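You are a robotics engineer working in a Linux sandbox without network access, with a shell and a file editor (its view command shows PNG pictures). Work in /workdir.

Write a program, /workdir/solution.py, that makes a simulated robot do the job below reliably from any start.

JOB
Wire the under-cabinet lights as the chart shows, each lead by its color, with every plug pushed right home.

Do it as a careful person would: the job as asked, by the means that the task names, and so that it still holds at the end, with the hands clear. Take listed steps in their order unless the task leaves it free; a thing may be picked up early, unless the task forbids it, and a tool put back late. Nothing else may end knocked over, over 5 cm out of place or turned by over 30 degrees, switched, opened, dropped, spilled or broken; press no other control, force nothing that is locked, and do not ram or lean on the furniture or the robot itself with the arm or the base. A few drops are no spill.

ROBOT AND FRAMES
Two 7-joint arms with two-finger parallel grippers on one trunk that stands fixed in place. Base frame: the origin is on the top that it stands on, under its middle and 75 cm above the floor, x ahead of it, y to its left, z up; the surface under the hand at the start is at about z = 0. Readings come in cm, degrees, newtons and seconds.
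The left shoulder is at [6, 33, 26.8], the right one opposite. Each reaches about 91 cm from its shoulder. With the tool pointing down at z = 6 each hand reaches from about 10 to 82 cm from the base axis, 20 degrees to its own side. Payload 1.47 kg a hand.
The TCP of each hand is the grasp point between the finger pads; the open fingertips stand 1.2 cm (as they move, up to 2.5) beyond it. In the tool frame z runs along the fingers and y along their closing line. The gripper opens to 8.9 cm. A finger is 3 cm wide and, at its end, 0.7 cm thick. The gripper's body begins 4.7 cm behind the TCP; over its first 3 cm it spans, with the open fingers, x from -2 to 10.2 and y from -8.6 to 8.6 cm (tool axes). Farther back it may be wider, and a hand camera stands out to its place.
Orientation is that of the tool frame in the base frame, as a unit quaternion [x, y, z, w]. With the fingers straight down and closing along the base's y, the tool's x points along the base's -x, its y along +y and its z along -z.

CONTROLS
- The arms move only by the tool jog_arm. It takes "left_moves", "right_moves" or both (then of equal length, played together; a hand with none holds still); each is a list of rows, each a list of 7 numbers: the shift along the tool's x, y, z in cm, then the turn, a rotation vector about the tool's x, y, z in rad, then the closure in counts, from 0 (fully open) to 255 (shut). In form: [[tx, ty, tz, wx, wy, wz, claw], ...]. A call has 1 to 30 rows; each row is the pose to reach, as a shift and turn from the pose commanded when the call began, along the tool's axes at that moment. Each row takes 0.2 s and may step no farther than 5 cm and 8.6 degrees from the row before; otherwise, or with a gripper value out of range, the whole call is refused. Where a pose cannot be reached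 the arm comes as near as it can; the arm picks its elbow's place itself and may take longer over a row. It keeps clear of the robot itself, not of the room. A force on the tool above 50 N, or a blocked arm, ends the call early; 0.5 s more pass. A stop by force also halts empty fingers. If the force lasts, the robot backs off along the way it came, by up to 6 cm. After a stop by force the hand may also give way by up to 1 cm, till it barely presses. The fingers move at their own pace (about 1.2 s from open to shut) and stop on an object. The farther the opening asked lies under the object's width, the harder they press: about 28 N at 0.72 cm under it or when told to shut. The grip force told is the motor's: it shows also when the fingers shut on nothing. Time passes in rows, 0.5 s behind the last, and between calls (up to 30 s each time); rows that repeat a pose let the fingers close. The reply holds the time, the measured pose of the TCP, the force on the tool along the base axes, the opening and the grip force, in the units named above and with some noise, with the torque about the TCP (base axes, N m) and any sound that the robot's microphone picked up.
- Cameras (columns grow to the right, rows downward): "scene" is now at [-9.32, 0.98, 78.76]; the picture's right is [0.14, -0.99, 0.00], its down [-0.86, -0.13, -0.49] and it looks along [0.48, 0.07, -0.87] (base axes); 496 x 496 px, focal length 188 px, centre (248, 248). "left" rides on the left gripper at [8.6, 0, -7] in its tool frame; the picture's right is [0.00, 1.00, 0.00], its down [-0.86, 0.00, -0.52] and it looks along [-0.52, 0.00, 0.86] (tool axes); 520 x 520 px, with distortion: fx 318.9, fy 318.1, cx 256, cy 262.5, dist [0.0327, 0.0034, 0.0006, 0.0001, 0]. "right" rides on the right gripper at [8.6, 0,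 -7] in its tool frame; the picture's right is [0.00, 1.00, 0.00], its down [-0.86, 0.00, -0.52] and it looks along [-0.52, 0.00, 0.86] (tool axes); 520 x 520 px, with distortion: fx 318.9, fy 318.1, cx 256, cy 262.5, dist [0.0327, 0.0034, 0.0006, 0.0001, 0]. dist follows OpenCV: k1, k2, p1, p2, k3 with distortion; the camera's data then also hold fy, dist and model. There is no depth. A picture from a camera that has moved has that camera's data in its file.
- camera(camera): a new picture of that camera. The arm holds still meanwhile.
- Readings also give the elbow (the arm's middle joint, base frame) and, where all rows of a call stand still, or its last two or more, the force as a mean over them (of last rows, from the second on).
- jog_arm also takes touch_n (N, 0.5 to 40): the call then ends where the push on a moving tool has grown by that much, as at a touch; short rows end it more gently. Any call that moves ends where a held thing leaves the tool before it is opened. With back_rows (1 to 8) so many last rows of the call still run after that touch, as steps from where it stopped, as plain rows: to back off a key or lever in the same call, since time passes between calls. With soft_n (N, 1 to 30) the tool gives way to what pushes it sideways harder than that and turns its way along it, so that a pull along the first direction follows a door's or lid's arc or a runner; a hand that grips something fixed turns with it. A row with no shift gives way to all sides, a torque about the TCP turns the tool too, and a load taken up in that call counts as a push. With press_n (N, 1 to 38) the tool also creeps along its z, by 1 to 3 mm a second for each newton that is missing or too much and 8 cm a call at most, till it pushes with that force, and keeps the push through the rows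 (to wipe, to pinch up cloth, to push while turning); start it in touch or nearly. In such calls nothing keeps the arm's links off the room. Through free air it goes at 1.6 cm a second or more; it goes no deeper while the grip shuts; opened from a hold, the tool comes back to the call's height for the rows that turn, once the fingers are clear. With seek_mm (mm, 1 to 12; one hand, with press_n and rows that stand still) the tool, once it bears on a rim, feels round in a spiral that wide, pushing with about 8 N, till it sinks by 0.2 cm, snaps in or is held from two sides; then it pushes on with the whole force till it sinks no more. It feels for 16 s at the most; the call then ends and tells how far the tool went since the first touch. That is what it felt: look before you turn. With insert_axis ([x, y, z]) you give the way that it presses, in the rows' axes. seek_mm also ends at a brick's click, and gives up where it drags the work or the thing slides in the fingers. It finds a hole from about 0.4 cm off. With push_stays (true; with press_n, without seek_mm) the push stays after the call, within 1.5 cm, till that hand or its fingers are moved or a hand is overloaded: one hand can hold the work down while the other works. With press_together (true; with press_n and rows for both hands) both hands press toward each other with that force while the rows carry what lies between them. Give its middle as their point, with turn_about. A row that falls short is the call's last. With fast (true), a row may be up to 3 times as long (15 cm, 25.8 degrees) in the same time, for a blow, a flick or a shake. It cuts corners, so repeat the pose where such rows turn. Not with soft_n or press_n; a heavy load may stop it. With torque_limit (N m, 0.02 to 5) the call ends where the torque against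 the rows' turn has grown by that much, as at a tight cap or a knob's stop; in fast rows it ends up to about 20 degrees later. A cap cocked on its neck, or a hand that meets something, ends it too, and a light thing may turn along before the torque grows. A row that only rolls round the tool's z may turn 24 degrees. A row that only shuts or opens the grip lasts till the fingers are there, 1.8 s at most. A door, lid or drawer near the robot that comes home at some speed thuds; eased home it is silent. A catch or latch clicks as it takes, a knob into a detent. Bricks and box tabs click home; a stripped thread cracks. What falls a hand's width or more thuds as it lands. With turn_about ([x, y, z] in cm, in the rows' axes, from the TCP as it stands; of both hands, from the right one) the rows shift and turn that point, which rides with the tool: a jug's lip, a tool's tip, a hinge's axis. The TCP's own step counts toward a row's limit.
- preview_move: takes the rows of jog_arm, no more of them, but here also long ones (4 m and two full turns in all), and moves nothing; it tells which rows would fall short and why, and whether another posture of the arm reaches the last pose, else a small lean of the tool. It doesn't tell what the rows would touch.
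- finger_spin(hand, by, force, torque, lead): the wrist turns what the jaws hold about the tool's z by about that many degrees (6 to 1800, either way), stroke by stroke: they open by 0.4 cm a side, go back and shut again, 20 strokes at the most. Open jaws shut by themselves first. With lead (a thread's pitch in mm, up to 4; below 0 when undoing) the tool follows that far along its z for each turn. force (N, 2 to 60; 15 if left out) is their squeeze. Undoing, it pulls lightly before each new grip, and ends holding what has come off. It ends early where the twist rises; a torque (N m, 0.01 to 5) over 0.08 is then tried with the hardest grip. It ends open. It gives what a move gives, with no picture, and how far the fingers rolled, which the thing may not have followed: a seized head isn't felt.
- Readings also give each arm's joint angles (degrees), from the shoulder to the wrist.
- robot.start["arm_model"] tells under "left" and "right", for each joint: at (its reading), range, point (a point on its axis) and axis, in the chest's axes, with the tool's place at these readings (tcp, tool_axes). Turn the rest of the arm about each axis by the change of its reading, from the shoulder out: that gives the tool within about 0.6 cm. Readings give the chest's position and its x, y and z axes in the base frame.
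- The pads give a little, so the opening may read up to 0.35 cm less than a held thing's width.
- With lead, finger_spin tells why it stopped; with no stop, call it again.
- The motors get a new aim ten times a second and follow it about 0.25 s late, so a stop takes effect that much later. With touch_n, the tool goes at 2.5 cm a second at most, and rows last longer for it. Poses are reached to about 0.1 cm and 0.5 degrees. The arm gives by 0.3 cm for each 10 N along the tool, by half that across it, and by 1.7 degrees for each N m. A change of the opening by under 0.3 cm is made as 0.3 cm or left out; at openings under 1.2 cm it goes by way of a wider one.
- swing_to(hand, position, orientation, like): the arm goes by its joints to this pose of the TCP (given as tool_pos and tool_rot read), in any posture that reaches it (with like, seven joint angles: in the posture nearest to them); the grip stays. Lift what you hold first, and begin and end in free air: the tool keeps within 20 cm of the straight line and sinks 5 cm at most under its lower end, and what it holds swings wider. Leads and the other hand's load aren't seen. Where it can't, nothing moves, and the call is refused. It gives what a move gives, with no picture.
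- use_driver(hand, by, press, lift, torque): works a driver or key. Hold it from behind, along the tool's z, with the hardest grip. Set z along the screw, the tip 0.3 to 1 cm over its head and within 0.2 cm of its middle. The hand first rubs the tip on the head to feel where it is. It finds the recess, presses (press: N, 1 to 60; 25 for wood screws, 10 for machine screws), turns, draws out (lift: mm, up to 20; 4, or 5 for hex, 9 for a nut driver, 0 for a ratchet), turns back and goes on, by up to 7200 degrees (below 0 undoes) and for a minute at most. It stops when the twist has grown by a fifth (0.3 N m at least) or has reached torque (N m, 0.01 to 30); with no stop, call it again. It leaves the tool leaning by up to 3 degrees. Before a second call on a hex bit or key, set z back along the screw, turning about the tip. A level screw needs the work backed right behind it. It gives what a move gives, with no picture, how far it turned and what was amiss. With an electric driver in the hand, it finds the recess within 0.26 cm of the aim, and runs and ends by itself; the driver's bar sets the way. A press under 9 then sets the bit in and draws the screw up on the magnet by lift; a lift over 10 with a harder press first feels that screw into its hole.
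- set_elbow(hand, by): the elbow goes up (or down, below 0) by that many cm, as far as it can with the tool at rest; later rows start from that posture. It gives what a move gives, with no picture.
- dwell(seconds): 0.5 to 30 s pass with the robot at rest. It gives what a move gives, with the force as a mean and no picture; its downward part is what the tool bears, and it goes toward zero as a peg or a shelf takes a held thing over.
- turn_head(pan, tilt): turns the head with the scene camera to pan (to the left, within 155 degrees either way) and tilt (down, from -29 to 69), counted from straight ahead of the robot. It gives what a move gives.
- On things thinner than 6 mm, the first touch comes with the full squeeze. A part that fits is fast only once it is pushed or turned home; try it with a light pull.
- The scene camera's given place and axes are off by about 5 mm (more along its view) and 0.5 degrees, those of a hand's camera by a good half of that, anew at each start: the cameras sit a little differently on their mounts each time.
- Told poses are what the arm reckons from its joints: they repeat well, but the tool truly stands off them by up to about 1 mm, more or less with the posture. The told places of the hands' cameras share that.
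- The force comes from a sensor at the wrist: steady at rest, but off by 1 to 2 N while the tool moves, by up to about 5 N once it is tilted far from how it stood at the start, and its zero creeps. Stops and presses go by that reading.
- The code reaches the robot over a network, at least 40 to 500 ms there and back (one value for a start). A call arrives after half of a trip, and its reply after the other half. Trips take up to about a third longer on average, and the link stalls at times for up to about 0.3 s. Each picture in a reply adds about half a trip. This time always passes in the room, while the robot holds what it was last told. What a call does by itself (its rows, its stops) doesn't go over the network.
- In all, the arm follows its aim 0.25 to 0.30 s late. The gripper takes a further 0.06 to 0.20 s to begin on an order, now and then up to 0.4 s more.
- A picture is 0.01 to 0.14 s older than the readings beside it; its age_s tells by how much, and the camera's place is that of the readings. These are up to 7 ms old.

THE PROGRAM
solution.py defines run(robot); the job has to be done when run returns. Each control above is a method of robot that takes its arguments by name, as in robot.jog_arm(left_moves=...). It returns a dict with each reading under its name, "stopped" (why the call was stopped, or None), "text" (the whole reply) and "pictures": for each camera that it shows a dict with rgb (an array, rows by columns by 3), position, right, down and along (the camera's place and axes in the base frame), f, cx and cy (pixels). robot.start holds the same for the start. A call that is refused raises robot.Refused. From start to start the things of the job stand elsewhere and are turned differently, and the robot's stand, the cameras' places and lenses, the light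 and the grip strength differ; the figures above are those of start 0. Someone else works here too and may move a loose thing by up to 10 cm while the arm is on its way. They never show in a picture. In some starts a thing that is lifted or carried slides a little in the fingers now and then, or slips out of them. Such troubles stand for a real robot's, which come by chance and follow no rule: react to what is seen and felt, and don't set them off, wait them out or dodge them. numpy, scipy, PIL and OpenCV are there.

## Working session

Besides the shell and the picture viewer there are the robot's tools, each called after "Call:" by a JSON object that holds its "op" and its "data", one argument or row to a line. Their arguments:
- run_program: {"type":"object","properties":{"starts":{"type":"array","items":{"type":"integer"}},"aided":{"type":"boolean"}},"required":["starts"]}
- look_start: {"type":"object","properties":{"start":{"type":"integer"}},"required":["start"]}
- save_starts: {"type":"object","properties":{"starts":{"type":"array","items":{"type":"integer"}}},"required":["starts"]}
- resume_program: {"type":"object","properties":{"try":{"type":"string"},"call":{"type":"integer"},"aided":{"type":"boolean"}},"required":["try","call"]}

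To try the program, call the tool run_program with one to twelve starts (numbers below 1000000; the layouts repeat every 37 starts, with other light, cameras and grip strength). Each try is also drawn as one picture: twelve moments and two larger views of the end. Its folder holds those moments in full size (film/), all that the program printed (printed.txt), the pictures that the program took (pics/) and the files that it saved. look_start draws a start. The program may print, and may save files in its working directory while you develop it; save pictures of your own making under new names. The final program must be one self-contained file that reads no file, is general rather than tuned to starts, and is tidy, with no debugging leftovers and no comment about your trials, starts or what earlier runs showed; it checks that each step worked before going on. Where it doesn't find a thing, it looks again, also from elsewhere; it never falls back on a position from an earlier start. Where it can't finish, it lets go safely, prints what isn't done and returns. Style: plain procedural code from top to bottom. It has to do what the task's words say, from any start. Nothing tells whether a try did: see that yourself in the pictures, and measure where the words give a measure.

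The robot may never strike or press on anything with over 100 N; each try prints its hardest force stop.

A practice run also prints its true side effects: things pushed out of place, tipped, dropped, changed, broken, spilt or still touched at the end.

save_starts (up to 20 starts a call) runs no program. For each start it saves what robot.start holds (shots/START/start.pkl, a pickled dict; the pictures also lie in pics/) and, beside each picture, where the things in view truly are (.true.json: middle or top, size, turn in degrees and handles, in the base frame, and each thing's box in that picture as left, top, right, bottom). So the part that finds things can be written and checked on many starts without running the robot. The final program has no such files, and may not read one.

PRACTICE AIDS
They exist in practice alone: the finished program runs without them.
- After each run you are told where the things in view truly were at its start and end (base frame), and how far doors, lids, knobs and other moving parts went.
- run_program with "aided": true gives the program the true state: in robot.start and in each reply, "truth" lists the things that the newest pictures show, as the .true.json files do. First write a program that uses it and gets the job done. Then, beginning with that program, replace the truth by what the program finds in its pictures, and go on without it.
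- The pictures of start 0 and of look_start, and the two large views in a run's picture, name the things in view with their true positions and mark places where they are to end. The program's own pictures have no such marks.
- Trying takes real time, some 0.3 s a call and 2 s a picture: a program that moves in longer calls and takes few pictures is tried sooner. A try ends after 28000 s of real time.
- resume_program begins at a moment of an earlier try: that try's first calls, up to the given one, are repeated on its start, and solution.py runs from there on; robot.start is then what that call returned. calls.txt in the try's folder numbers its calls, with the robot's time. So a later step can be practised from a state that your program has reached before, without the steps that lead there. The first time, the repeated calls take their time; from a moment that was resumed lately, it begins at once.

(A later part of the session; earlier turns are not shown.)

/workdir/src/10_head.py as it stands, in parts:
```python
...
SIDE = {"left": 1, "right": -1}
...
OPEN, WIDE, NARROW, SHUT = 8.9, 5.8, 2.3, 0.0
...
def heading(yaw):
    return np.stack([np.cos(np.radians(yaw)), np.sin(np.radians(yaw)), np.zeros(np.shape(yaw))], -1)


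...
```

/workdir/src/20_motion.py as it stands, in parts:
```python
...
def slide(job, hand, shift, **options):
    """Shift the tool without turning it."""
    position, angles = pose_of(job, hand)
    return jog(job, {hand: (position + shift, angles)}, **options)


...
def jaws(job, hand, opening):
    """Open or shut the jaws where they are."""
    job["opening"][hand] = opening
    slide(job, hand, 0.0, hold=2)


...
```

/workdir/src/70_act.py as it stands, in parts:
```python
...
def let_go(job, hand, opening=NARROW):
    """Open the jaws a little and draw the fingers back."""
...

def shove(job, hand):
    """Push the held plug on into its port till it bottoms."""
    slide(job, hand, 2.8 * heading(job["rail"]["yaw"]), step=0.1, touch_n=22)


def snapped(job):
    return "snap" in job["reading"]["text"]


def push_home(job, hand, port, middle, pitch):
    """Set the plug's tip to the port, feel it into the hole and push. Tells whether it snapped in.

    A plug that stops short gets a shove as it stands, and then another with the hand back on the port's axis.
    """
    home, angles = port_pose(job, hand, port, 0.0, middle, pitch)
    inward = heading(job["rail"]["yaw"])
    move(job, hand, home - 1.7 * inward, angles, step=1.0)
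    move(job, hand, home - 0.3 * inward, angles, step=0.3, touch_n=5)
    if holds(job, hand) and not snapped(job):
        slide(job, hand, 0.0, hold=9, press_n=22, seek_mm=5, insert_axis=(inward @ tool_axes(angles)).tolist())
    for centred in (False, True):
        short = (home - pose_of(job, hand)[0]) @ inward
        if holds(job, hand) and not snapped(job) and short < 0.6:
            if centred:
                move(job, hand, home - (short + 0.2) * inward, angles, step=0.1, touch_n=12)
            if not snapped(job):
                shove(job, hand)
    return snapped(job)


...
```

```bash
cd /workdir && cat > solution.py <<'E'
def run(robot):
    s = robot.start
    print(s["stopped"], s["right_tool_pos"], s["right_wrist_force"], s["left_wrist_force"], [l for l in s["text"].split("\n") if l.startswith("heard")])
E
sed -n '343,351p' runs/023_start197489/calls.txt; grep -A1 -B3 'shove' runs/024_start197489/log.txt | grep '#' | cut -c7-230 | sed 's/J \[[^]]*\]//' | head -24
```

```text
343 1050.5 s camera
344 1052.2 s jog_arm
345 1054.3 s jog_arm
346 1072.1 s jog_arm
347 1078.7 s jog_arm
348 1081.0 s jog_arm
349 1082.4 s jog_arm
350 1084.7 s jog_arm
351 1090.2 s jog_arm
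# 174 510.2 jog_a r [34.4, -4.38, 6.24] F [0.3, 0.2, -0.5] w 1.21  {'touch_n': 5} stopped in row 5 (right hand): the force on the tool changed by as much as was asked; the commanded pose now l 
# 175 528.0 jog_a r [34.24, -5.05, 6.27] F [2.9, 9.3, 3.7] w 1.21  {'press_n': 22}  
# 176 533.2 jog_a r [34.21, -5.96, 6.29] F [0.6, 0.6, 0.1] w 1.21  {'touch_n': 22} stopped in row 21 (right hand): the force on the tool changed by as much as was asked; the commanded pose now  
# 348 1076.3 jog_a l [63.55, -4.13, 6.51] F [0.4, -0.4, 0.1] w 1.21  {'touch_n': 5} stopped in row 5 (left hand): the force on the tool changed by as much as was asked; the commanded pose now li
# 349 1086.7 jog_a l [63.45, -5.3, 6.56] F [0.3, 0.0, 0.1] w 1.21  {'press_n': 22} stopped in row 10 (left hand): it sank and bears again, or is held from two sides; the commanded pose is now t
# 350 1090.3 jog_a l [63.48, -5.34, 6.52] F [-0.8, 1.2, 0.0] w 1.21  {'touch_n': 22} stopped in row 13 (left hand): the force on the tool changed by as much as was asked; the commanded pose now
# 351 1091.8 jog_a l [63.45, -4.96, 6.1] F [4.3, 0.5, -6.3] w 1.21  {'touch_n': 12}  
# 352 1096.6 jog_a l [63.47, -5.51, 6.18] F [3.2, 0.2, -4.8] w 1.21  {'touch_n': 22} stopped in row 18 (left hand): the force on the tool changed by as much as was asked; the commanded pose now 
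# 374 1163.4 jog_a r [74.05, -4.52, 6.09] F [0.9, 1.1, -1.0] w 1.24  {'touch_n': 5} stopped in row 5 (right hand): the force on the tool changed by as much as was asked; the commanded pose now
# 375 1181.3 jog_a r [73.92, -5.05, 6.07] F [-4.6, 7.7, 7.5] w 1.21  {'press_n': 22}  
# 376 1187.8 jog_a r [73.89, -5.96, 6.07] F [-0.7, 1.0, 0.1] w 1.21  {'touch_n': 22} stopped in row 28 (right hand): the force on the tool changed by as much as was asked; the commanded pose n
# 451 1428.3 jog_a r [82.39, -4.6, 5.86] F [-0.8, 2.7, 0.7] w 1.24  {'touch_n': 5}  
# 452 1433.9 jog_a r [82.25, -5.28, 6.03] F [-0.5, 0.9, 0.8] w 1.24  {'press_n': 22} stopped in row 10 (right hand): it sank and bears again, or is held from two sides; the commanded pose is no
# 453 1439.0 jog_a r [82.17, -5.35, 6.1] F [-0.5, 0.7, 1.4] w 1.24  {'touch_n': 22} stopped in row 21 (right hand): the force on the tool changed by as much as was asked; the commanded pose now
# 454 1440.8 jog_a r [82.36, -5.04, 5.91] F [-1.4, 1.7, 0.6] w 1.24  {'touch_n': 12}  
# 455 1446.4 jog_a r [82.2, -5.28, 6.06] F [-1.1, 1.1, 0.9] w 1.24  {'touch_n': 22} stopped in row 23 (right hand): the force on the tool changed by as much as was asked; the commanded pose no
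# 463 1462.5 jog_a r [82.4, -4.71, 5.76] F [-1.2, 2.9, 0.9] w 1.24  {'touch_n': 5}  
# 464 1470.7 jog_a r [82.09, -5.47, 6.11] F [0.1, 1.8, 0.8] w 1.24  {'press_n': 22} stopped in row 10 (right hand): it sank and bears again, or is held from two sides; the commanded pose is now
# 465 1475.4 jog_a r [82.01, -5.51, 6.16] F [-0.5, 1.7, 0.7] w 1.21  {'touch_n': 22} stopped in row 19 (right hand): the force on the tool changed by as much as was asked; the commanded pose no
# 466 1477.8 jog_a r [82.36, -5.06, 5.9] F [-4.1, 3.5, 2.1] w 1.21  {'touch_n': 12}  
# 467 1484.5 jog_a r [82.29, -5.78, 5.96] F [-1.0, 1.2, 1.1] w 1.21  {'touch_n': 22} stopped in row 28 (right hand): the force on the tool changed by as much as was asked; the commanded pose n
# 495 1545.0 jog_a r [74.02, -5.03, 6.14] F [-1.0, 0.1, 0.6] w 1.24    
# 496 1550.1 jog_a r [73.93, -5.15, 6.25] F [-0.5, 0.7, 1.1] w 1.21  {'touch_n': 22} stopped in row 20 (right hand): the force on the tool changed by as much as was asked; the commanded pose now
# 497 1551.8 jog_a r [73.93, -5.14, 6.25] F [-0.7, 0.0, 0.8] w 2.39    
```

Call:
{"op": "resume_program", "data": {
  "try": "023_start197489",
  "call": 347
}}

```text
start 197489: the program ran to its end; ended at 1079 s after 0 calls; force stops 0; side effects: led yellow lead b is still touched; picture: runs/025_start197489/film.png
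truly, at the start (base frame, cm): black lead middle [51.8, 15.0, 0.2]; black plug middle [72.6, 11.5, 0.6], turned -99.0 degrees; black plug middle [31.0, 18.4, 0.6], turned 81.0 degrees; yellow lead middle [43.9, 13.1, 0.2]; yellow plug middle [64.8, 10.1, 0.6], turned -98.0 degrees; yellow plug middle [23.0, 16.0, 0.6], turned 82.0 degrees; red lead middle [63.7, 6.5, 0.2]; red plug middle [84.7, 4.9, 0.6], turned -94.0 degrees; red plug middle [42.7, 8.1, 0.6], turned 86.0 degrees; green lead middle [49.7, 4.0, 0.2]; green plug middle [70.8, 3.1, 0.6], turned -92.0 degrees; green plug middle [28.7, 4.8, 0.6], turned 88.0 degrees; blue lead middle [60.0, -5.7, 0.2]; blue plug middle [81.0, -5.6, 0.6], turned -90.0 degrees; blue plug middle [38.9, -5.7, 0.6], turned 90.0 degrees; purple lead middle [49.9, -2.1, 0.2]
truly, at the end (base frame, cm): black lead middle [51.9, 15.2, 0.2]; black plug middle [72.7, 12.0, 0.6], turned -100.0 degrees; black plug middle [31.1, 18.4, 0.6], turned 81.0 degrees; yellow lead middle [75.3, 4.4, 2.3]; yellow plug middle [67.3, -6.1, 4.2], turned -180.0 degrees; yellow plug middle [83.5, -6.1, 4.3], turned -179.0 degrees; red lead middle [51.1, 3.5, 2.2]; red plug middle [45.6, -6.2, 4.2], turned 0.0 degrees; red plug middle [59.7, -6.1, 4.2], turned 171.0 degrees; green lead middle [46.4, 4.4, 1.7]; green plug middle [52.5, -6.1, 4.2], turned -179.0 degrees; green plug middle [41.9, -6.2, 4.2], turned -180.0 degrees; blue lead middle [32.5, 4.6, 2.0]; blue plug middle [38.1, -6.1, 4.2], turned -179.0 degrees; blue plug middle [27.5, -6.2, 4.2], turned -180.0 degrees; purple lead middle [27.9, 4.2, 1.9]
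None [82.25, -5.97, 5.83] [-0.6, 24.4, -8.3] [0.2, -0.2, 0.0] ['heard: snap']
```

```bash
cd /workdir && cp old/final_023.py solution.py && md5sum solution.py
```

```text
200a0976656b406d9f5be676d31a9909  solution.py
```

```bash
cd /workdir && cat > solution.py <<'E'
def run(robot):
    s = robot.start
    print(s["stopped"], s["right_tool_pos"], s["right_wrist_force"], s["right_grip_width"], [l for l in s["text"].split("\n") if l.startswith("heard")])
E
cat > /tmp/q.py <<'E'
import glob,re
n=0
for f in sorted(glob.glob('runs/01[5-9]_*/log.txt')+glob.glob('runs/024_*/log.txt')):
    L=open(f).read().split('\n')
    for i,l in enumerate(L):
        if "'touch_n': 22" in l:
            n+=1
            if 'stopped' not in l: print(f[5:-8],re.sub(r'J \[.*?\]','',l)[7:120])
print(n,'shoves')
E
python /tmp/q.py
```

```text
165 shoves
```

Call:
{"op": "resume_program", "data": {
  "try": "023_start197489",
  "call": 348
}}

```text
start 197489: the program ran to its end; ended at 1081 s after 0 calls; force stops 0; side effects: none; picture: runs/026_start197489/film.png
truly, at the start (base frame, cm): black lead middle [51.8, 15.0, 0.2]; black plug middle [72.6, 11.5, 0.6], turned -99.0 degrees; black plug middle [31.0, 18.4, 0.6], turned 81.0 degrees; yellow lead middle [43.9, 13.1, 0.2]; yellow plug middle [64.8, 10.1, 0.6], turned -98.0 degrees; yellow plug middle [23.0, 16.0, 0.6], turned 82.0 degrees; red lead middle [63.7, 6.5, 0.2]; red plug middle [84.7, 4.9, 0.6], turned -94.0 degrees; red plug middle [42.7, 8.1, 0.6], turned 86.0 degrees; green lead middle [49.7, 4.0, 0.2]; green plug middle [70.8, 3.1, 0.6], turned -92.0 degrees; green plug middle [28.7, 4.8, 0.6], turned 88.0 degrees; blue lead middle [60.0, -5.7, 0.2]; blue plug middle [81.0, -5.6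, 0.6], turned -90.0 degrees; blue plug middle [38.9, -5.7, 0.6], turned 90.0 degrees; purple lead middle [49.9, -2.1, 0.2]
truly, at the end (base frame, cm): black lead middle [51.9, 15.2, 0.2]; black plug middle [31.1, 18.4, 0.6], turned 81.0 degrees; yellow lead middle [75.3, 4.4, 2.2]; yellow plug middle [83.5, -6.1, 4.2], turned -179.0 degrees; red lead middle [51.1, 3.5, 2.2]; green lead middle [46.4, 4.4, 1.7]; blue lead middle [32.5, 4.6, 2.0]; purple lead middle [27.9, 4.2, 1.9]; wiring chart middle [58.4, -28.4, 13.3], turned 179.0 degrees
None [82.27, -5.97, 5.84] [0.0, 0.3, 0.4] 2.39 []
```

```bash
cd /workdir && cp old/final_023.py solution.py && md5sum solution.py
```

```text
200a0976656b406d9f5be676d31a9909  solution.py
```

```bash
cd /workdir && cat > solution.py <<'E'
def run(robot):
    s = robot.start
    print(s["stopped"], s["right_tool_pos"], s["right_wrist_force"], s["right_grip_width"], [l for l in s["text"].split("\n") if l.startswith("heard")])
E
sed -n '436,457p;472,493p' runs/023_start197489/calls.txt | awk '{printf "%s:%.1f%s ", $1, $2-t, ($4=="jog_arm"?"":substr($4,1,1)); t=$2}'; echo; grep -A14 'check \[1, 3, 10' runs/024_start197489/log.txt | grep '#' | awk '{printf "%s:%.1f%s ", $2, $3-t, substr($4,1,1); t=$3}'; cat runs/026_start197489/calls.txt | tail -2
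```

```text
436:1344.2 437:4.2 438:3.8 439:2.7s 440:3.8 441:1.3 442:3.7 443:3.0 444:5.5 445:1.9 446:1.4 447:1.1 448:1.6 449:1.2 450:3.7 451:2.4 452:4.9 453:1.9 454:1.5 455:1.9 456:4.8 457:0.5c 472:24.3 473:4.1 474:3.0 475:1.9s 476:2.6 477:1.2 478:3.7 479:2.3 480:3.7 481:2.0 482:1.4 483:1.1 484:1.7 485:1.2 486:3.7 487:2.6 488:3.6 489:2.0 490:1.4 491:1.8 492:4.8 493:0.4c 
488:1522.9j 489:4.3j 490:3.7j 491:2.6s 492:3.8j 493:2.0j 494:3.6j 495:2.1j 496:5.1j 497:1.7j 498:1.4j 499:1.1j 347 1078.7 s jog_arm
348 1081.0 s jog_arm
```

Call:
{"op": "resume_program", "data": {
  "try": "023_start197489",
  "call": 456
}}

```text
start 197489: the program ran to its end; ended at 1413 s after 0 calls; force stops 1, the hardest at 50 N; side effects: none; picture: runs/027_start197489/film.png
truly, at the start (base frame, cm): black lead middle [51.8, 15.0, 0.2]; black plug middle [72.6, 11.5, 0.6], turned -99.0 degrees; black plug middle [31.0, 18.4, 0.6], turned 81.0 degrees; yellow lead middle [43.9, 13.1, 0.2]; yellow plug middle [64.8, 10.1, 0.6], turned -98.0 degrees; yellow plug middle [23.0, 16.0, 0.6], turned 82.0 degrees; red lead middle [63.7, 6.5, 0.2]; red plug middle [84.7, 4.9, 0.6], turned -94.0 degrees; red plug middle [42.7, 8.1, 0.6], turned 86.0 degrees; green lead middle [49.7, 4.0, 0.2]; green plug middle [70.8, 3.1, 0.6], turned -92.0 degrees; green plug middle [28.7, 4.8, 0.6], turned 88.0 degrees; blue lead middle [60.0, -5.7, 0.2]; blue plug middle [81.0, -5.6, 0.6], turned -90.0 degrees; blue plug middle [38.9, -5.7, 0.6], turned 90.0 degrees; purple lead middle [49.9, -2.1, 0.2]
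truly, at the end (base frame, cm): black lead middle [51.3, 8.0, 0.9]; black plug middle [32.3, 15.6, 0.6], turned 78.0 degrees; black plug middle [63.5, -6.1, 4.3], turned 179.0 degrees; red lead middle [51.2, 3.5, 2.2]; red plug middle [45.6, -6.2, 4.2], turned 0.0 degrees; green lead middle [46.4, 4.4, 1.7]; green plug middle [52.5, -6.1, 4.2], turned -179.0 degrees; green plug middle [41.9, -6.2, 4.2], turned -180.0 degrees; blue lead middle [32.5, 4.6, 2.0]; blue plug middle [38.1, -6.1, 4.2], turned -179.0 degrees; blue plug middle [27.5, -6.2, 4.2], turned -180.0 degrees; purple lead middle [27.9, 4.2, 1.9]; purple plug middle [34.4, -6.1, 4.2], turned 180.0 degrees; purple plug middle [19.2, -6.2, 4.2], turned -180.0 degrees; wiring chart middle [58.4, -28.4, 13.3], turned 179.0 degrees
None [31.76, 2.55, 32.16] [-0.6, -0.1, 0.8] 8.87 []
```

```bash
cd /workdir && cp old/final_023.py solution.py && md5sum solution.py
```

```text
200a0976656b406d9f5be676d31a9909  solution.py
```

```bash
cd /workdir && cat > solution.py <<'E'
def run(robot):
    s = robot.start
    print(s["stopped"], s["right_tool_pos"], s["right_wrist_force"], s["right_grip_width"], [l for l in s["text"].split("\n") if l.startswith("heard")])
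E
sed -n '348,425p' runs/023_start197489/calls.txt | awk '{printf "%s:%.1f%s ", $1, $2-t, ($4=="jog_arm"?"":substr($4,1,1)); t=$2}'
```

```text
348:1081.0 349:1.4 350:2.3 351:5.5 352:0.5c 353:0.6c 354:2.1s 355:5.1 356:7.7 357:2.8 358:0.4c 359:1.7 360:2.8 361:2.3 362:2.2 363:3.9 364:16.7 365:6.9 366:3.7 367:2.4 368:18.2 369:0.5c 370:3.9 371:0.4c 372:1.8 373:2.2 374:3.5 375:2.2 376:1.5 377:1.8 378:4.8 379:0.4c 380:0.7c 381:6.1 382:6.9 383:2.1 384:0.4c 385:1.8 386:2.9 387:2.2 388:2.2 389:3.7 390:3.1 391:3.8 392:2.0 393:1.6 394:1.8 395:7.8 396:1.9 397:0.5c 398:0.6c 399:6.2 400:7.0 401:2.0 402:0.5c 403:1.7 404:2.8 405:2.2 406:2.2 407:3.9 408:14.5 409:4.6 410:0.4c 411:3.9 412:0.5c 413:1.7 414:2.1 415:4.6 416:2.0 417:1.5 418:2.0 419:4.8 420:0.4c 421:0.7c 422:2.2s 423:3.9 424:2.1s 425:3.1 
```

Call:
{"op": "resume_program", "data": {
  "try": "023_start197489",
  "call": 443
}}

```text
start 197489: the program ran to its end; ended at 1366 s after 0 calls; force stops 1, the hardest at 50 N; side effects: led black lead a is still touched; picture: runs/028_start197489/film.png
truly, at the start (base frame, cm): black lead middle [51.8, 15.0, 0.2]; black plug middle [72.6, 11.5, 0.6], turned -99.0 degrees; black plug middle [31.0, 18.4, 0.6], turned 81.0 degrees; yellow lead middle [43.9, 13.1, 0.2]; yellow plug middle [64.8, 10.1, 0.6], turned -98.0 degrees; yellow plug middle [23.0, 16.0, 0.6], turned 82.0 degrees; red lead middle [63.7, 6.5, 0.2]; red plug middle [84.7, 4.9, 0.6], turned -94.0 degrees; red plug middle [42.7, 8.1, 0.6], turned 86.0 degrees; green lead middle [49.7, 4.0, 0.2]; green plug middle [70.8, 3.1, 0.6], turned -92.0 degrees; green plug middle [28.7, 4.8, 0.6], turned 88.0 degrees; blue lead middle [60.0, -5.7, 0.2]; blue plug middle [81.0, -5.6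, 0.6], turned -90.0 degrees; blue plug middle [38.9, -5.7, 0.6], turned 90.0 degrees; purple lead middle [49.9, -2.1, 0.2]
truly, at the end (base frame, cm): black lead middle [68.7, 4.5, 2.0]; black plug middle [74.5, -6.1, 4.3], turned 179.0 degrees; black plug middle [63.5, -6.1, 4.3], turned -179.0 degrees; yellow lead middle [75.3, 4.4, 2.2]; yellow plug middle [67.3, -6.1, 4.2], turned -180.0 degrees; yellow plug middle [83.5, -6.1, 4.2], turned -179.0 degrees; red lead middle [51.1, 3.5, 2.1]; green lead middle [46.4, 4.4, 1.7]; blue lead middle [32.5, 4.6, 2.0]; purple lead middle [27.9, 4.2, 1.9]; wiring chart middle [58.4, -28.4, 13.3], turned 179.0 degrees
None [74.1, -4.98, 6.11] [-1.3, -0.1, 0.8] 1.24 []
```

```bash
cd /workdir && cp old/final_023.py solution.py && md5sum solution.py
```

```text
200a0976656b406d9f5be676d31a9909  solution.py
```

```bash
cd /workdir && cat > solution.py <<'E'
def run(robot):
    s = robot.start
    print(s["stopped"], s["right_tool_pos"], s["right_wrist_force"], s["right_grip_width"], [l for l in s["text"].split("\n") if l.startswith("heard")])
E
```

```text
(no output)
```

Call:
{"op": "resume_program", "data": {
  "try": "023_start197489",
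  "call": 374
}}

```text
start 197489: the program ran to its end; ended at 1185 s after 0 calls; force stops 1, the hardest at 50 N; side effects: led black lead b is still touched; picture: runs/029_start197489/film.png
truly, at the start (base frame, cm): black lead middle [51.8, 15.0, 0.2]; black plug middle [72.6, 11.5, 0.6], turned -99.0 degrees; black plug middle [31.0, 18.4, 0.6], turned 81.0 degrees; yellow lead middle [43.9, 13.1, 0.2]; yellow plug middle [64.8, 10.1, 0.6], turned -98.0 degrees; yellow plug middle [23.0, 16.0, 0.6], turned 82.0 degrees; red lead middle [63.7, 6.5, 0.2]; red plug middle [84.7, 4.9, 0.6], turned -94.0 degrees; red plug middle [42.7, 8.1, 0.6], turned 86.0 degrees; green lead middle [49.7, 4.0, 0.2]; green plug middle [70.8, 3.1, 0.6], turned -92.0 degrees; green plug middle [28.7, 4.8, 0.6], turned 88.0 degrees; blue lead middle [60.0, -5.7, 0.2]; blue plug middle [81.0, -5.6, 0.6], turned -90.0 degrees; blue plug middle [38.9, -5.7, 0.6], turned 90.0 degrees; purple lead middle [49.9, -2.1, 0.2]
truly, at the end (base frame, cm): black lead middle [56.4, 10.6, 0.9]; black plug middle [39.1, 18.4, 0.6], turned 87.0 degrees; black plug middle [63.5, -6.1, 4.3], turned 180.0 degrees; yellow lead middle [75.3, 4.4, 2.2]; yellow plug middle [67.3, -6.1, 4.2], turned -180.0 degrees; red lead middle [51.1, 3.5, 2.2]; red plug middle [59.7, -6.1, 4.2], turned 171.0 degrees; green lead middle [46.4, 4.4, 1.7]; blue lead middle [32.5, 4.6, 2.0]; purple lead middle [27.9, 4.2, 1.9]; wiring chart middle [58.4, -28.4, 13.3], turned 179.0 degrees
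stopped in row 10 (right hand): it sank and bears again, or is held from two sides; the commanded pose is now the measured one [63.5, -5.5, 6.25] [-0.1, 1.9, 0.3] 1.21 ['heard: snap']
```

```bash
cd /workdir && cp old/final_023.py solution.py && md5sum solution.py
```

```text
200a0976656b406d9f5be676d31a9909  solution.py
```

```bash
cd /workdir && cat > solution.py <<'E'
def run(robot):
    s = robot.start
    print(s["stopped"], s["right_tool_pos"], s["right_wrist_force"], s["right_joint angles"], [l[:200] for l in s["text"].split("\n") if "short" in l or "reach" in l])
E
```

```text
(no output)
```

Call:
{"op": "resume_program", "data": {
  "try": "023_start197489",
  "call": 349
}}

```text
start 197489: the program ran to its end; ended at 1083 s after 0 calls; force stops 1, the hardest at 50 N; side effects: none; picture: runs/030_start197489/film.png
truly, at the start (base frame, cm): black lead middle [51.8, 15.0, 0.2]; black plug middle [72.6, 11.5, 0.6], turned -99.0 degrees; black plug middle [31.0, 18.4, 0.6], turned 81.0 degrees; yellow lead middle [43.9, 13.1, 0.2]; yellow plug middle [64.8, 10.1, 0.6], turned -98.0 degrees; yellow plug middle [23.0, 16.0, 0.6], turned 82.0 degrees; red lead middle [63.7, 6.5, 0.2]; red plug middle [84.7, 4.9, 0.6], turned -94.0 degrees; red plug middle [42.7, 8.1, 0.6], turned 86.0 degrees; green lead middle [49.7, 4.0, 0.2]; green plug middle [70.8, 3.1, 0.6], turned -92.0 degrees; green plug middle [28.7, 4.8, 0.6], turned 88.0 degrees; blue lead middle [60.0, -5.7, 0.2]; blue plug middle [81.0, -5.6, 0.6], turned -90.0 degrees; blue plug middle [38.9, -5.7, 0.6], turned 90.0 degrees; purple lead middle [49.9, -2.1, 0.2]
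truly, at the end (base frame, cm): black lead middle [51.9, 15.2, 0.2]; black plug middle [31.1, 18.4, 0.6], turned 81.0 degrees; yellow lead middle [75.3, 4.4, 2.2]; yellow plug middle [83.5, -6.1, 4.2], turned -179.0 degrees; red lead middle [51.1, 3.5, 2.2]; green lead middle [46.4, 4.4, 1.7]; blue lead middle [32.5, 4.6, 2.0]; purple lead middle [27.9, 4.2, 1.9]; wiring chart middle [58.4, -28.4, 13.3], turned 179.0 degrees
stopped in row 2 (right hand): the force on the tool passed its limit at 50 N (the readings are from after the stop); the commanded pose is now the measured one [81.94, -5.98, 6.21] [0.1, 0.5, 0.8] [36.9, 65.2, -25.8, 63.5, 17.8, 21.8, 106.6] []
```

```bash
cd /workdir && cp old/final_023.py solution.py && md5sum solution.py
```

```text
200a0976656b406d9f5be676d31a9909  solution.py
```

```bash
cd /workdir && cat src/10_head.py src/20_motion.py src/70_act.py > solution.py && cat >> solution.py <<'E'
def run(robot):
    job = {"robot": robot, "reading": robot.start, "opening": {"left": OPEN, "right": SHUT}, "errors": {h: np.zeros(9) for h in SIDE}}
    def show(name):
        s = job["reading"]; print(name, s["stopped"], s["right_tool_pos"], s["right_wrist_force"], s["right_grip_width"])
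    print([l[:160] for l in robot.start["text"].split("\n") if not l.startswith(("left", "right", "chest", "head", "clock"))])
    print(robot.preview_move(right_moves=[[0, 0, 0, 0, 0, 0, 255]])["text"][:300])
    for i in range(4):
        slide(job, "right", np.array([0, 0.47, 0]), step=0.3); show("back")
    jaws(job, "right", NARROW); show("open")
    let_go(job, "right"); show("away")
E
```

```text
(no output)
```

Call:
{"op": "resume_program", "data": {
  "try": "023_start197489",
  "call": 347
}}

```text
start 197489: the program ran to its end; ended at 1089 s after 7 calls; force stops 0; side effects: none; picture: runs/031_start197489/film.png
truly, at the start (base frame, cm): black lead middle [51.8, 15.0, 0.2]; black plug middle [72.6, 11.5, 0.6], turned -99.0 degrees; black plug middle [31.0, 18.4, 0.6], turned 81.0 degrees; yellow lead middle [43.9, 13.1, 0.2]; yellow plug middle [64.8, 10.1, 0.6], turned -98.0 degrees; yellow plug middle [23.0, 16.0, 0.6], turned 82.0 degrees; red lead middle [63.7, 6.5, 0.2]; red plug middle [84.7, 4.9, 0.6], turned -94.0 degrees; red plug middle [42.7, 8.1, 0.6], turned 86.0 degrees; green lead middle [49.7, 4.0, 0.2]; green plug middle [70.8, 3.1, 0.6], turned -92.0 degrees; green plug middle [28.7, 4.8, 0.6], turned 88.0 degrees; blue lead middle [60.0, -5.7, 0.2]; blue plug middle [81.0, -5.6, 0.6], turned -90.0 degrees; blue plug middle [38.9, -5.7, 0.6], turned 90.0 degrees; purple lead middle [49.9, -2.1, 0.2]
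truly, at the end (base frame, cm): black lead middle [51.9, 15.2, 0.2]; black plug middle [31.1, 18.4, 0.6], turned 81.0 degrees; yellow lead middle [75.4, 4.4, 2.2]; yellow plug middle [83.5, -6.1, 4.2], turned 180.0 degrees; red lead middle [51.1, 3.5, 2.2]; green lead middle [46.4, 4.4, 1.7]; blue lead middle [32.5, 4.6, 2.0]; purple lead middle [27.9, 4.2, 1.9]; wiring chart middle [58.4, -28.4, 13.3], turned 179.0 degrees
['heard: snap']
every row is in reach
back None [82.26, -5.96, 5.83] [-2.4, 20.0, -7.3] 1.21
back None [82.29, -5.94, 5.82] [-6.4, 14.5, -5.5] 1.21
back None [82.34, -5.92, 5.83] [-9.8, 10.5, -3.9] 1.21
back None [82.35, -5.91, 5.81] [-10.1, 6.2, -3.4] 1.21
open None [82.35, -5.9, 5.81] [-0.1, 0.1, 0.1] 2.39
away None [78.75, -6.54, 12.18] [-0.1, 0.0, 0.5] 2.39
```

```bash
cd /workdir && cp old/final_023.py solution.py && md5sum solution.py
```

```text
200a0976656b406d9f5be676d31a9909  solution.py
```

```bash
cd /workdir && python - <<'E'
def sub(path,a,b):
    s=open(path).read(); assert s.count(a)==1,(path,a); open(path,'w').write(s.replace(a,b))
p='src/70_act.py'
sub(p,'''def shove(job, hand):
    """Push the held plug on into its port till it bottoms."""
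    slide(job, hand, 2.8 * heading(job["rail"]["yaw"]), step=0.1, touch_n=22)


def snapped(job):
    return "snap" in job["reading"]["text"]
''','''def snapped(job):
    return "snap" in job["reading"]["text"]


def shove(job, hand):
    """Push the held plug on into its port till it bottoms. Tells whether it snapped in.

    The push has to end in a stop, as that takes the arm's aim back to where the hand is.
    """
    heard = False
    for force in (22, 2):
        slide(job, hand, 2.8 * heading(job["rail"]["yaw"]), step=0.1, touch_n=force)
        heard |= snapped(job)
        if job["reading"]["stopped"]:
            break
    return heard
''')
sub(p,'''            if not snapped(job):
                shove(job, hand)
    return snapped(job)''','''            if not snapped(job) and shove(job, hand):
                return True
    return snapped(job)''')
E
cat src/10_head.py src/20_motion.py src/70_act.py > solution.py && cat >> solution.py <<'E'
class R:
    def __init__(s, r): s.r = r; s.Refused = r.Refused
    def jog_arm(s, **k):
        r = s.r.jog_arm(**k); print(k.get("touch_n"), (r["stopped"] or "-")[:60], r["right_tool_pos"], r["right_wrist_force"], r["right_grip_width"]); return r
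def run(robot):
    job = {"robot": R(robot), "rail": {"yaw": -90.0}, "reading": robot.start, "opening": {"left": OPEN, "right": SHUT}, "errors": {h: np.zeros(9) for h in SIDE}}
    print(shove(job, "right"))
    let_go(job, "right")
E
```

```text
(no output)
```

Call:
{"op": "resume_program", "data": {
  "try": "023_start197489",
  "call": 346
}}

```text
start 197489: the program ran to its end; ended at 1084 s after 4 calls; force stops 0; side effects: none; picture: runs/032_start197489/film.png
truly, at the start (base frame, cm): black lead middle [51.8, 15.0, 0.2]; black plug middle [72.6, 11.5, 0.6], turned -99.0 degrees; black plug middle [31.0, 18.4, 0.6], turned 81.0 degrees; yellow lead middle [43.9, 13.1, 0.2]; yellow plug middle [64.8, 10.1, 0.6], turned -98.0 degrees; yellow plug middle [23.0, 16.0, 0.6], turned 82.0 degrees; red lead middle [63.7, 6.5, 0.2]; red plug middle [84.7, 4.9, 0.6], turned -94.0 degrees; red plug middle [42.7, 8.1, 0.6], turned 86.0 degrees; green lead middle [49.7, 4.0, 0.2]; green plug middle [70.8, 3.1, 0.6], turned -92.0 degrees; green plug middle [28.7, 4.8, 0.6], turned 88.0 degrees; blue lead middle [60.0, -5.7, 0.2]; blue plug middle [81.0, -5.6, 0.6], turned -90.0 degrees; blue plug middle [38.9, -5.7, 0.6], turned 90.0 degrees; purple lead middle [49.9, -2.1, 0.2]
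truly, at the end (base frame, cm): black lead middle [51.9, 15.2, 0.2]; black plug middle [72.7, 12.0, 0.6], turned -100.0 degrees; black plug middle [31.1, 18.4, 0.6], turned 81.0 degrees; yellow lead middle [75.3, 4.4, 2.2]; yellow plug middle [67.3, -6.1, 4.2], turned -180.0 degrees; yellow plug middle [83.5, -6.1, 4.2], turned -179.0 degrees; red lead middle [51.1, 3.5, 2.2]; red plug middle [45.6, -6.2, 4.2], turned 0.0 degrees; red plug middle [59.7, -6.1, 4.2], turned 171.0 degrees; green lead middle [46.4, 4.4, 1.7]; green plug middle [52.5, -6.1, 4.2], turned -179.0 degrees; green plug middle [41.9, -6.2, 4.2], turned -180.0 degrees; blue lead middle [32.5, 4.6, 2.0]; blue plug middle [38.1, -6.1, 4.2], turned -179.0 degrees; blue plug middle [27.5, -6.2, 4.2], turned -180.0 degrees; purple lead middle [27.9, 4.2, 1.9]
22 - [82.26, -5.97, 5.84] [-0.6, 24.4, -8.3] 1.21
2 stopped in row 3 (right hand): the force on the tool changed [82.26, -5.96, 5.84] [-0.9, 0.8, 0.1] 1.21
True
None - [82.26, -5.96, 5.83] [-0.1, 0.1, 0.4] 2.39
None - [78.09, -6.15, 11.55] [0.0, -0.2, -0.3] 2.39
```

```bash
cd /workdir && cp old/final_023.py solution.py && md5sum solution.py
```

```text
200a0976656b406d9f5be676d31a9909  solution.py
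```

```bash
cd /workdir && cat src/*.py > solution.py && cp solution.py old/final_033.py && python -c "import solution" && md5sum solution.py && diff old/final_023.py solution.py | head -50; awk 'length>120' solution.py; python - <<'E'
import random
rest=[l for l in range(37) if l not in (20,23)]; random.shuffle(rest)
for lay in ([20,23,20,23]+rest[:8],[20,23]+rest[8:18]):
    random.shuffle(lay); print([l+37*random.randrange(30,27000) for l in lay],lay)
E
```

```text
74e900c159bd34fc564250b32e677182  solution.py
958,962d957
< def shove(job, hand):
<     """Push the held plug on into its port till it bottoms."""
<     slide(job, hand, 2.8 * heading(job["rail"]["yaw"]), step=0.1, touch_n=22)
< 
< 
966a962,975
> def shove(job, hand):
>     """Push the held plug on into its port till it bottoms. Tells whether it snapped in.
> 
>     The push has to end in a stop, as that takes the arm's aim back to where the hand is.
>     """
>     heard = False
>     for force in (22, 2):
>         slide(job, hand, 2.8 * heading(job["rail"]["yaw"]), step=0.1, touch_n=force)
>         heard |= snapped(job)
>         if job["reading"]["stopped"]:
>             break
>     return heard
> 
> 
983,984c992,993
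<             if not snapped(job):
<                 shove(job, hand)
---
>             if not snapped(job) and shove(job, hand):
>                 return True
[720056, 582417, 962717, 222971, 317976, 282182, 90525, 356711, 95790, 82855, 679639, 239595] [36, 0, 14, 9, 35, 20, 23, 31, 34, 12, 23, 20]
[767850, 295455, 346849, 59371, 982506, 859790, 872461, 844094, 2351, 748664, 492514, 379283] [26, 10, 11, 23, 8, 21, 1, 13, 20, 6, 7, 33]
```

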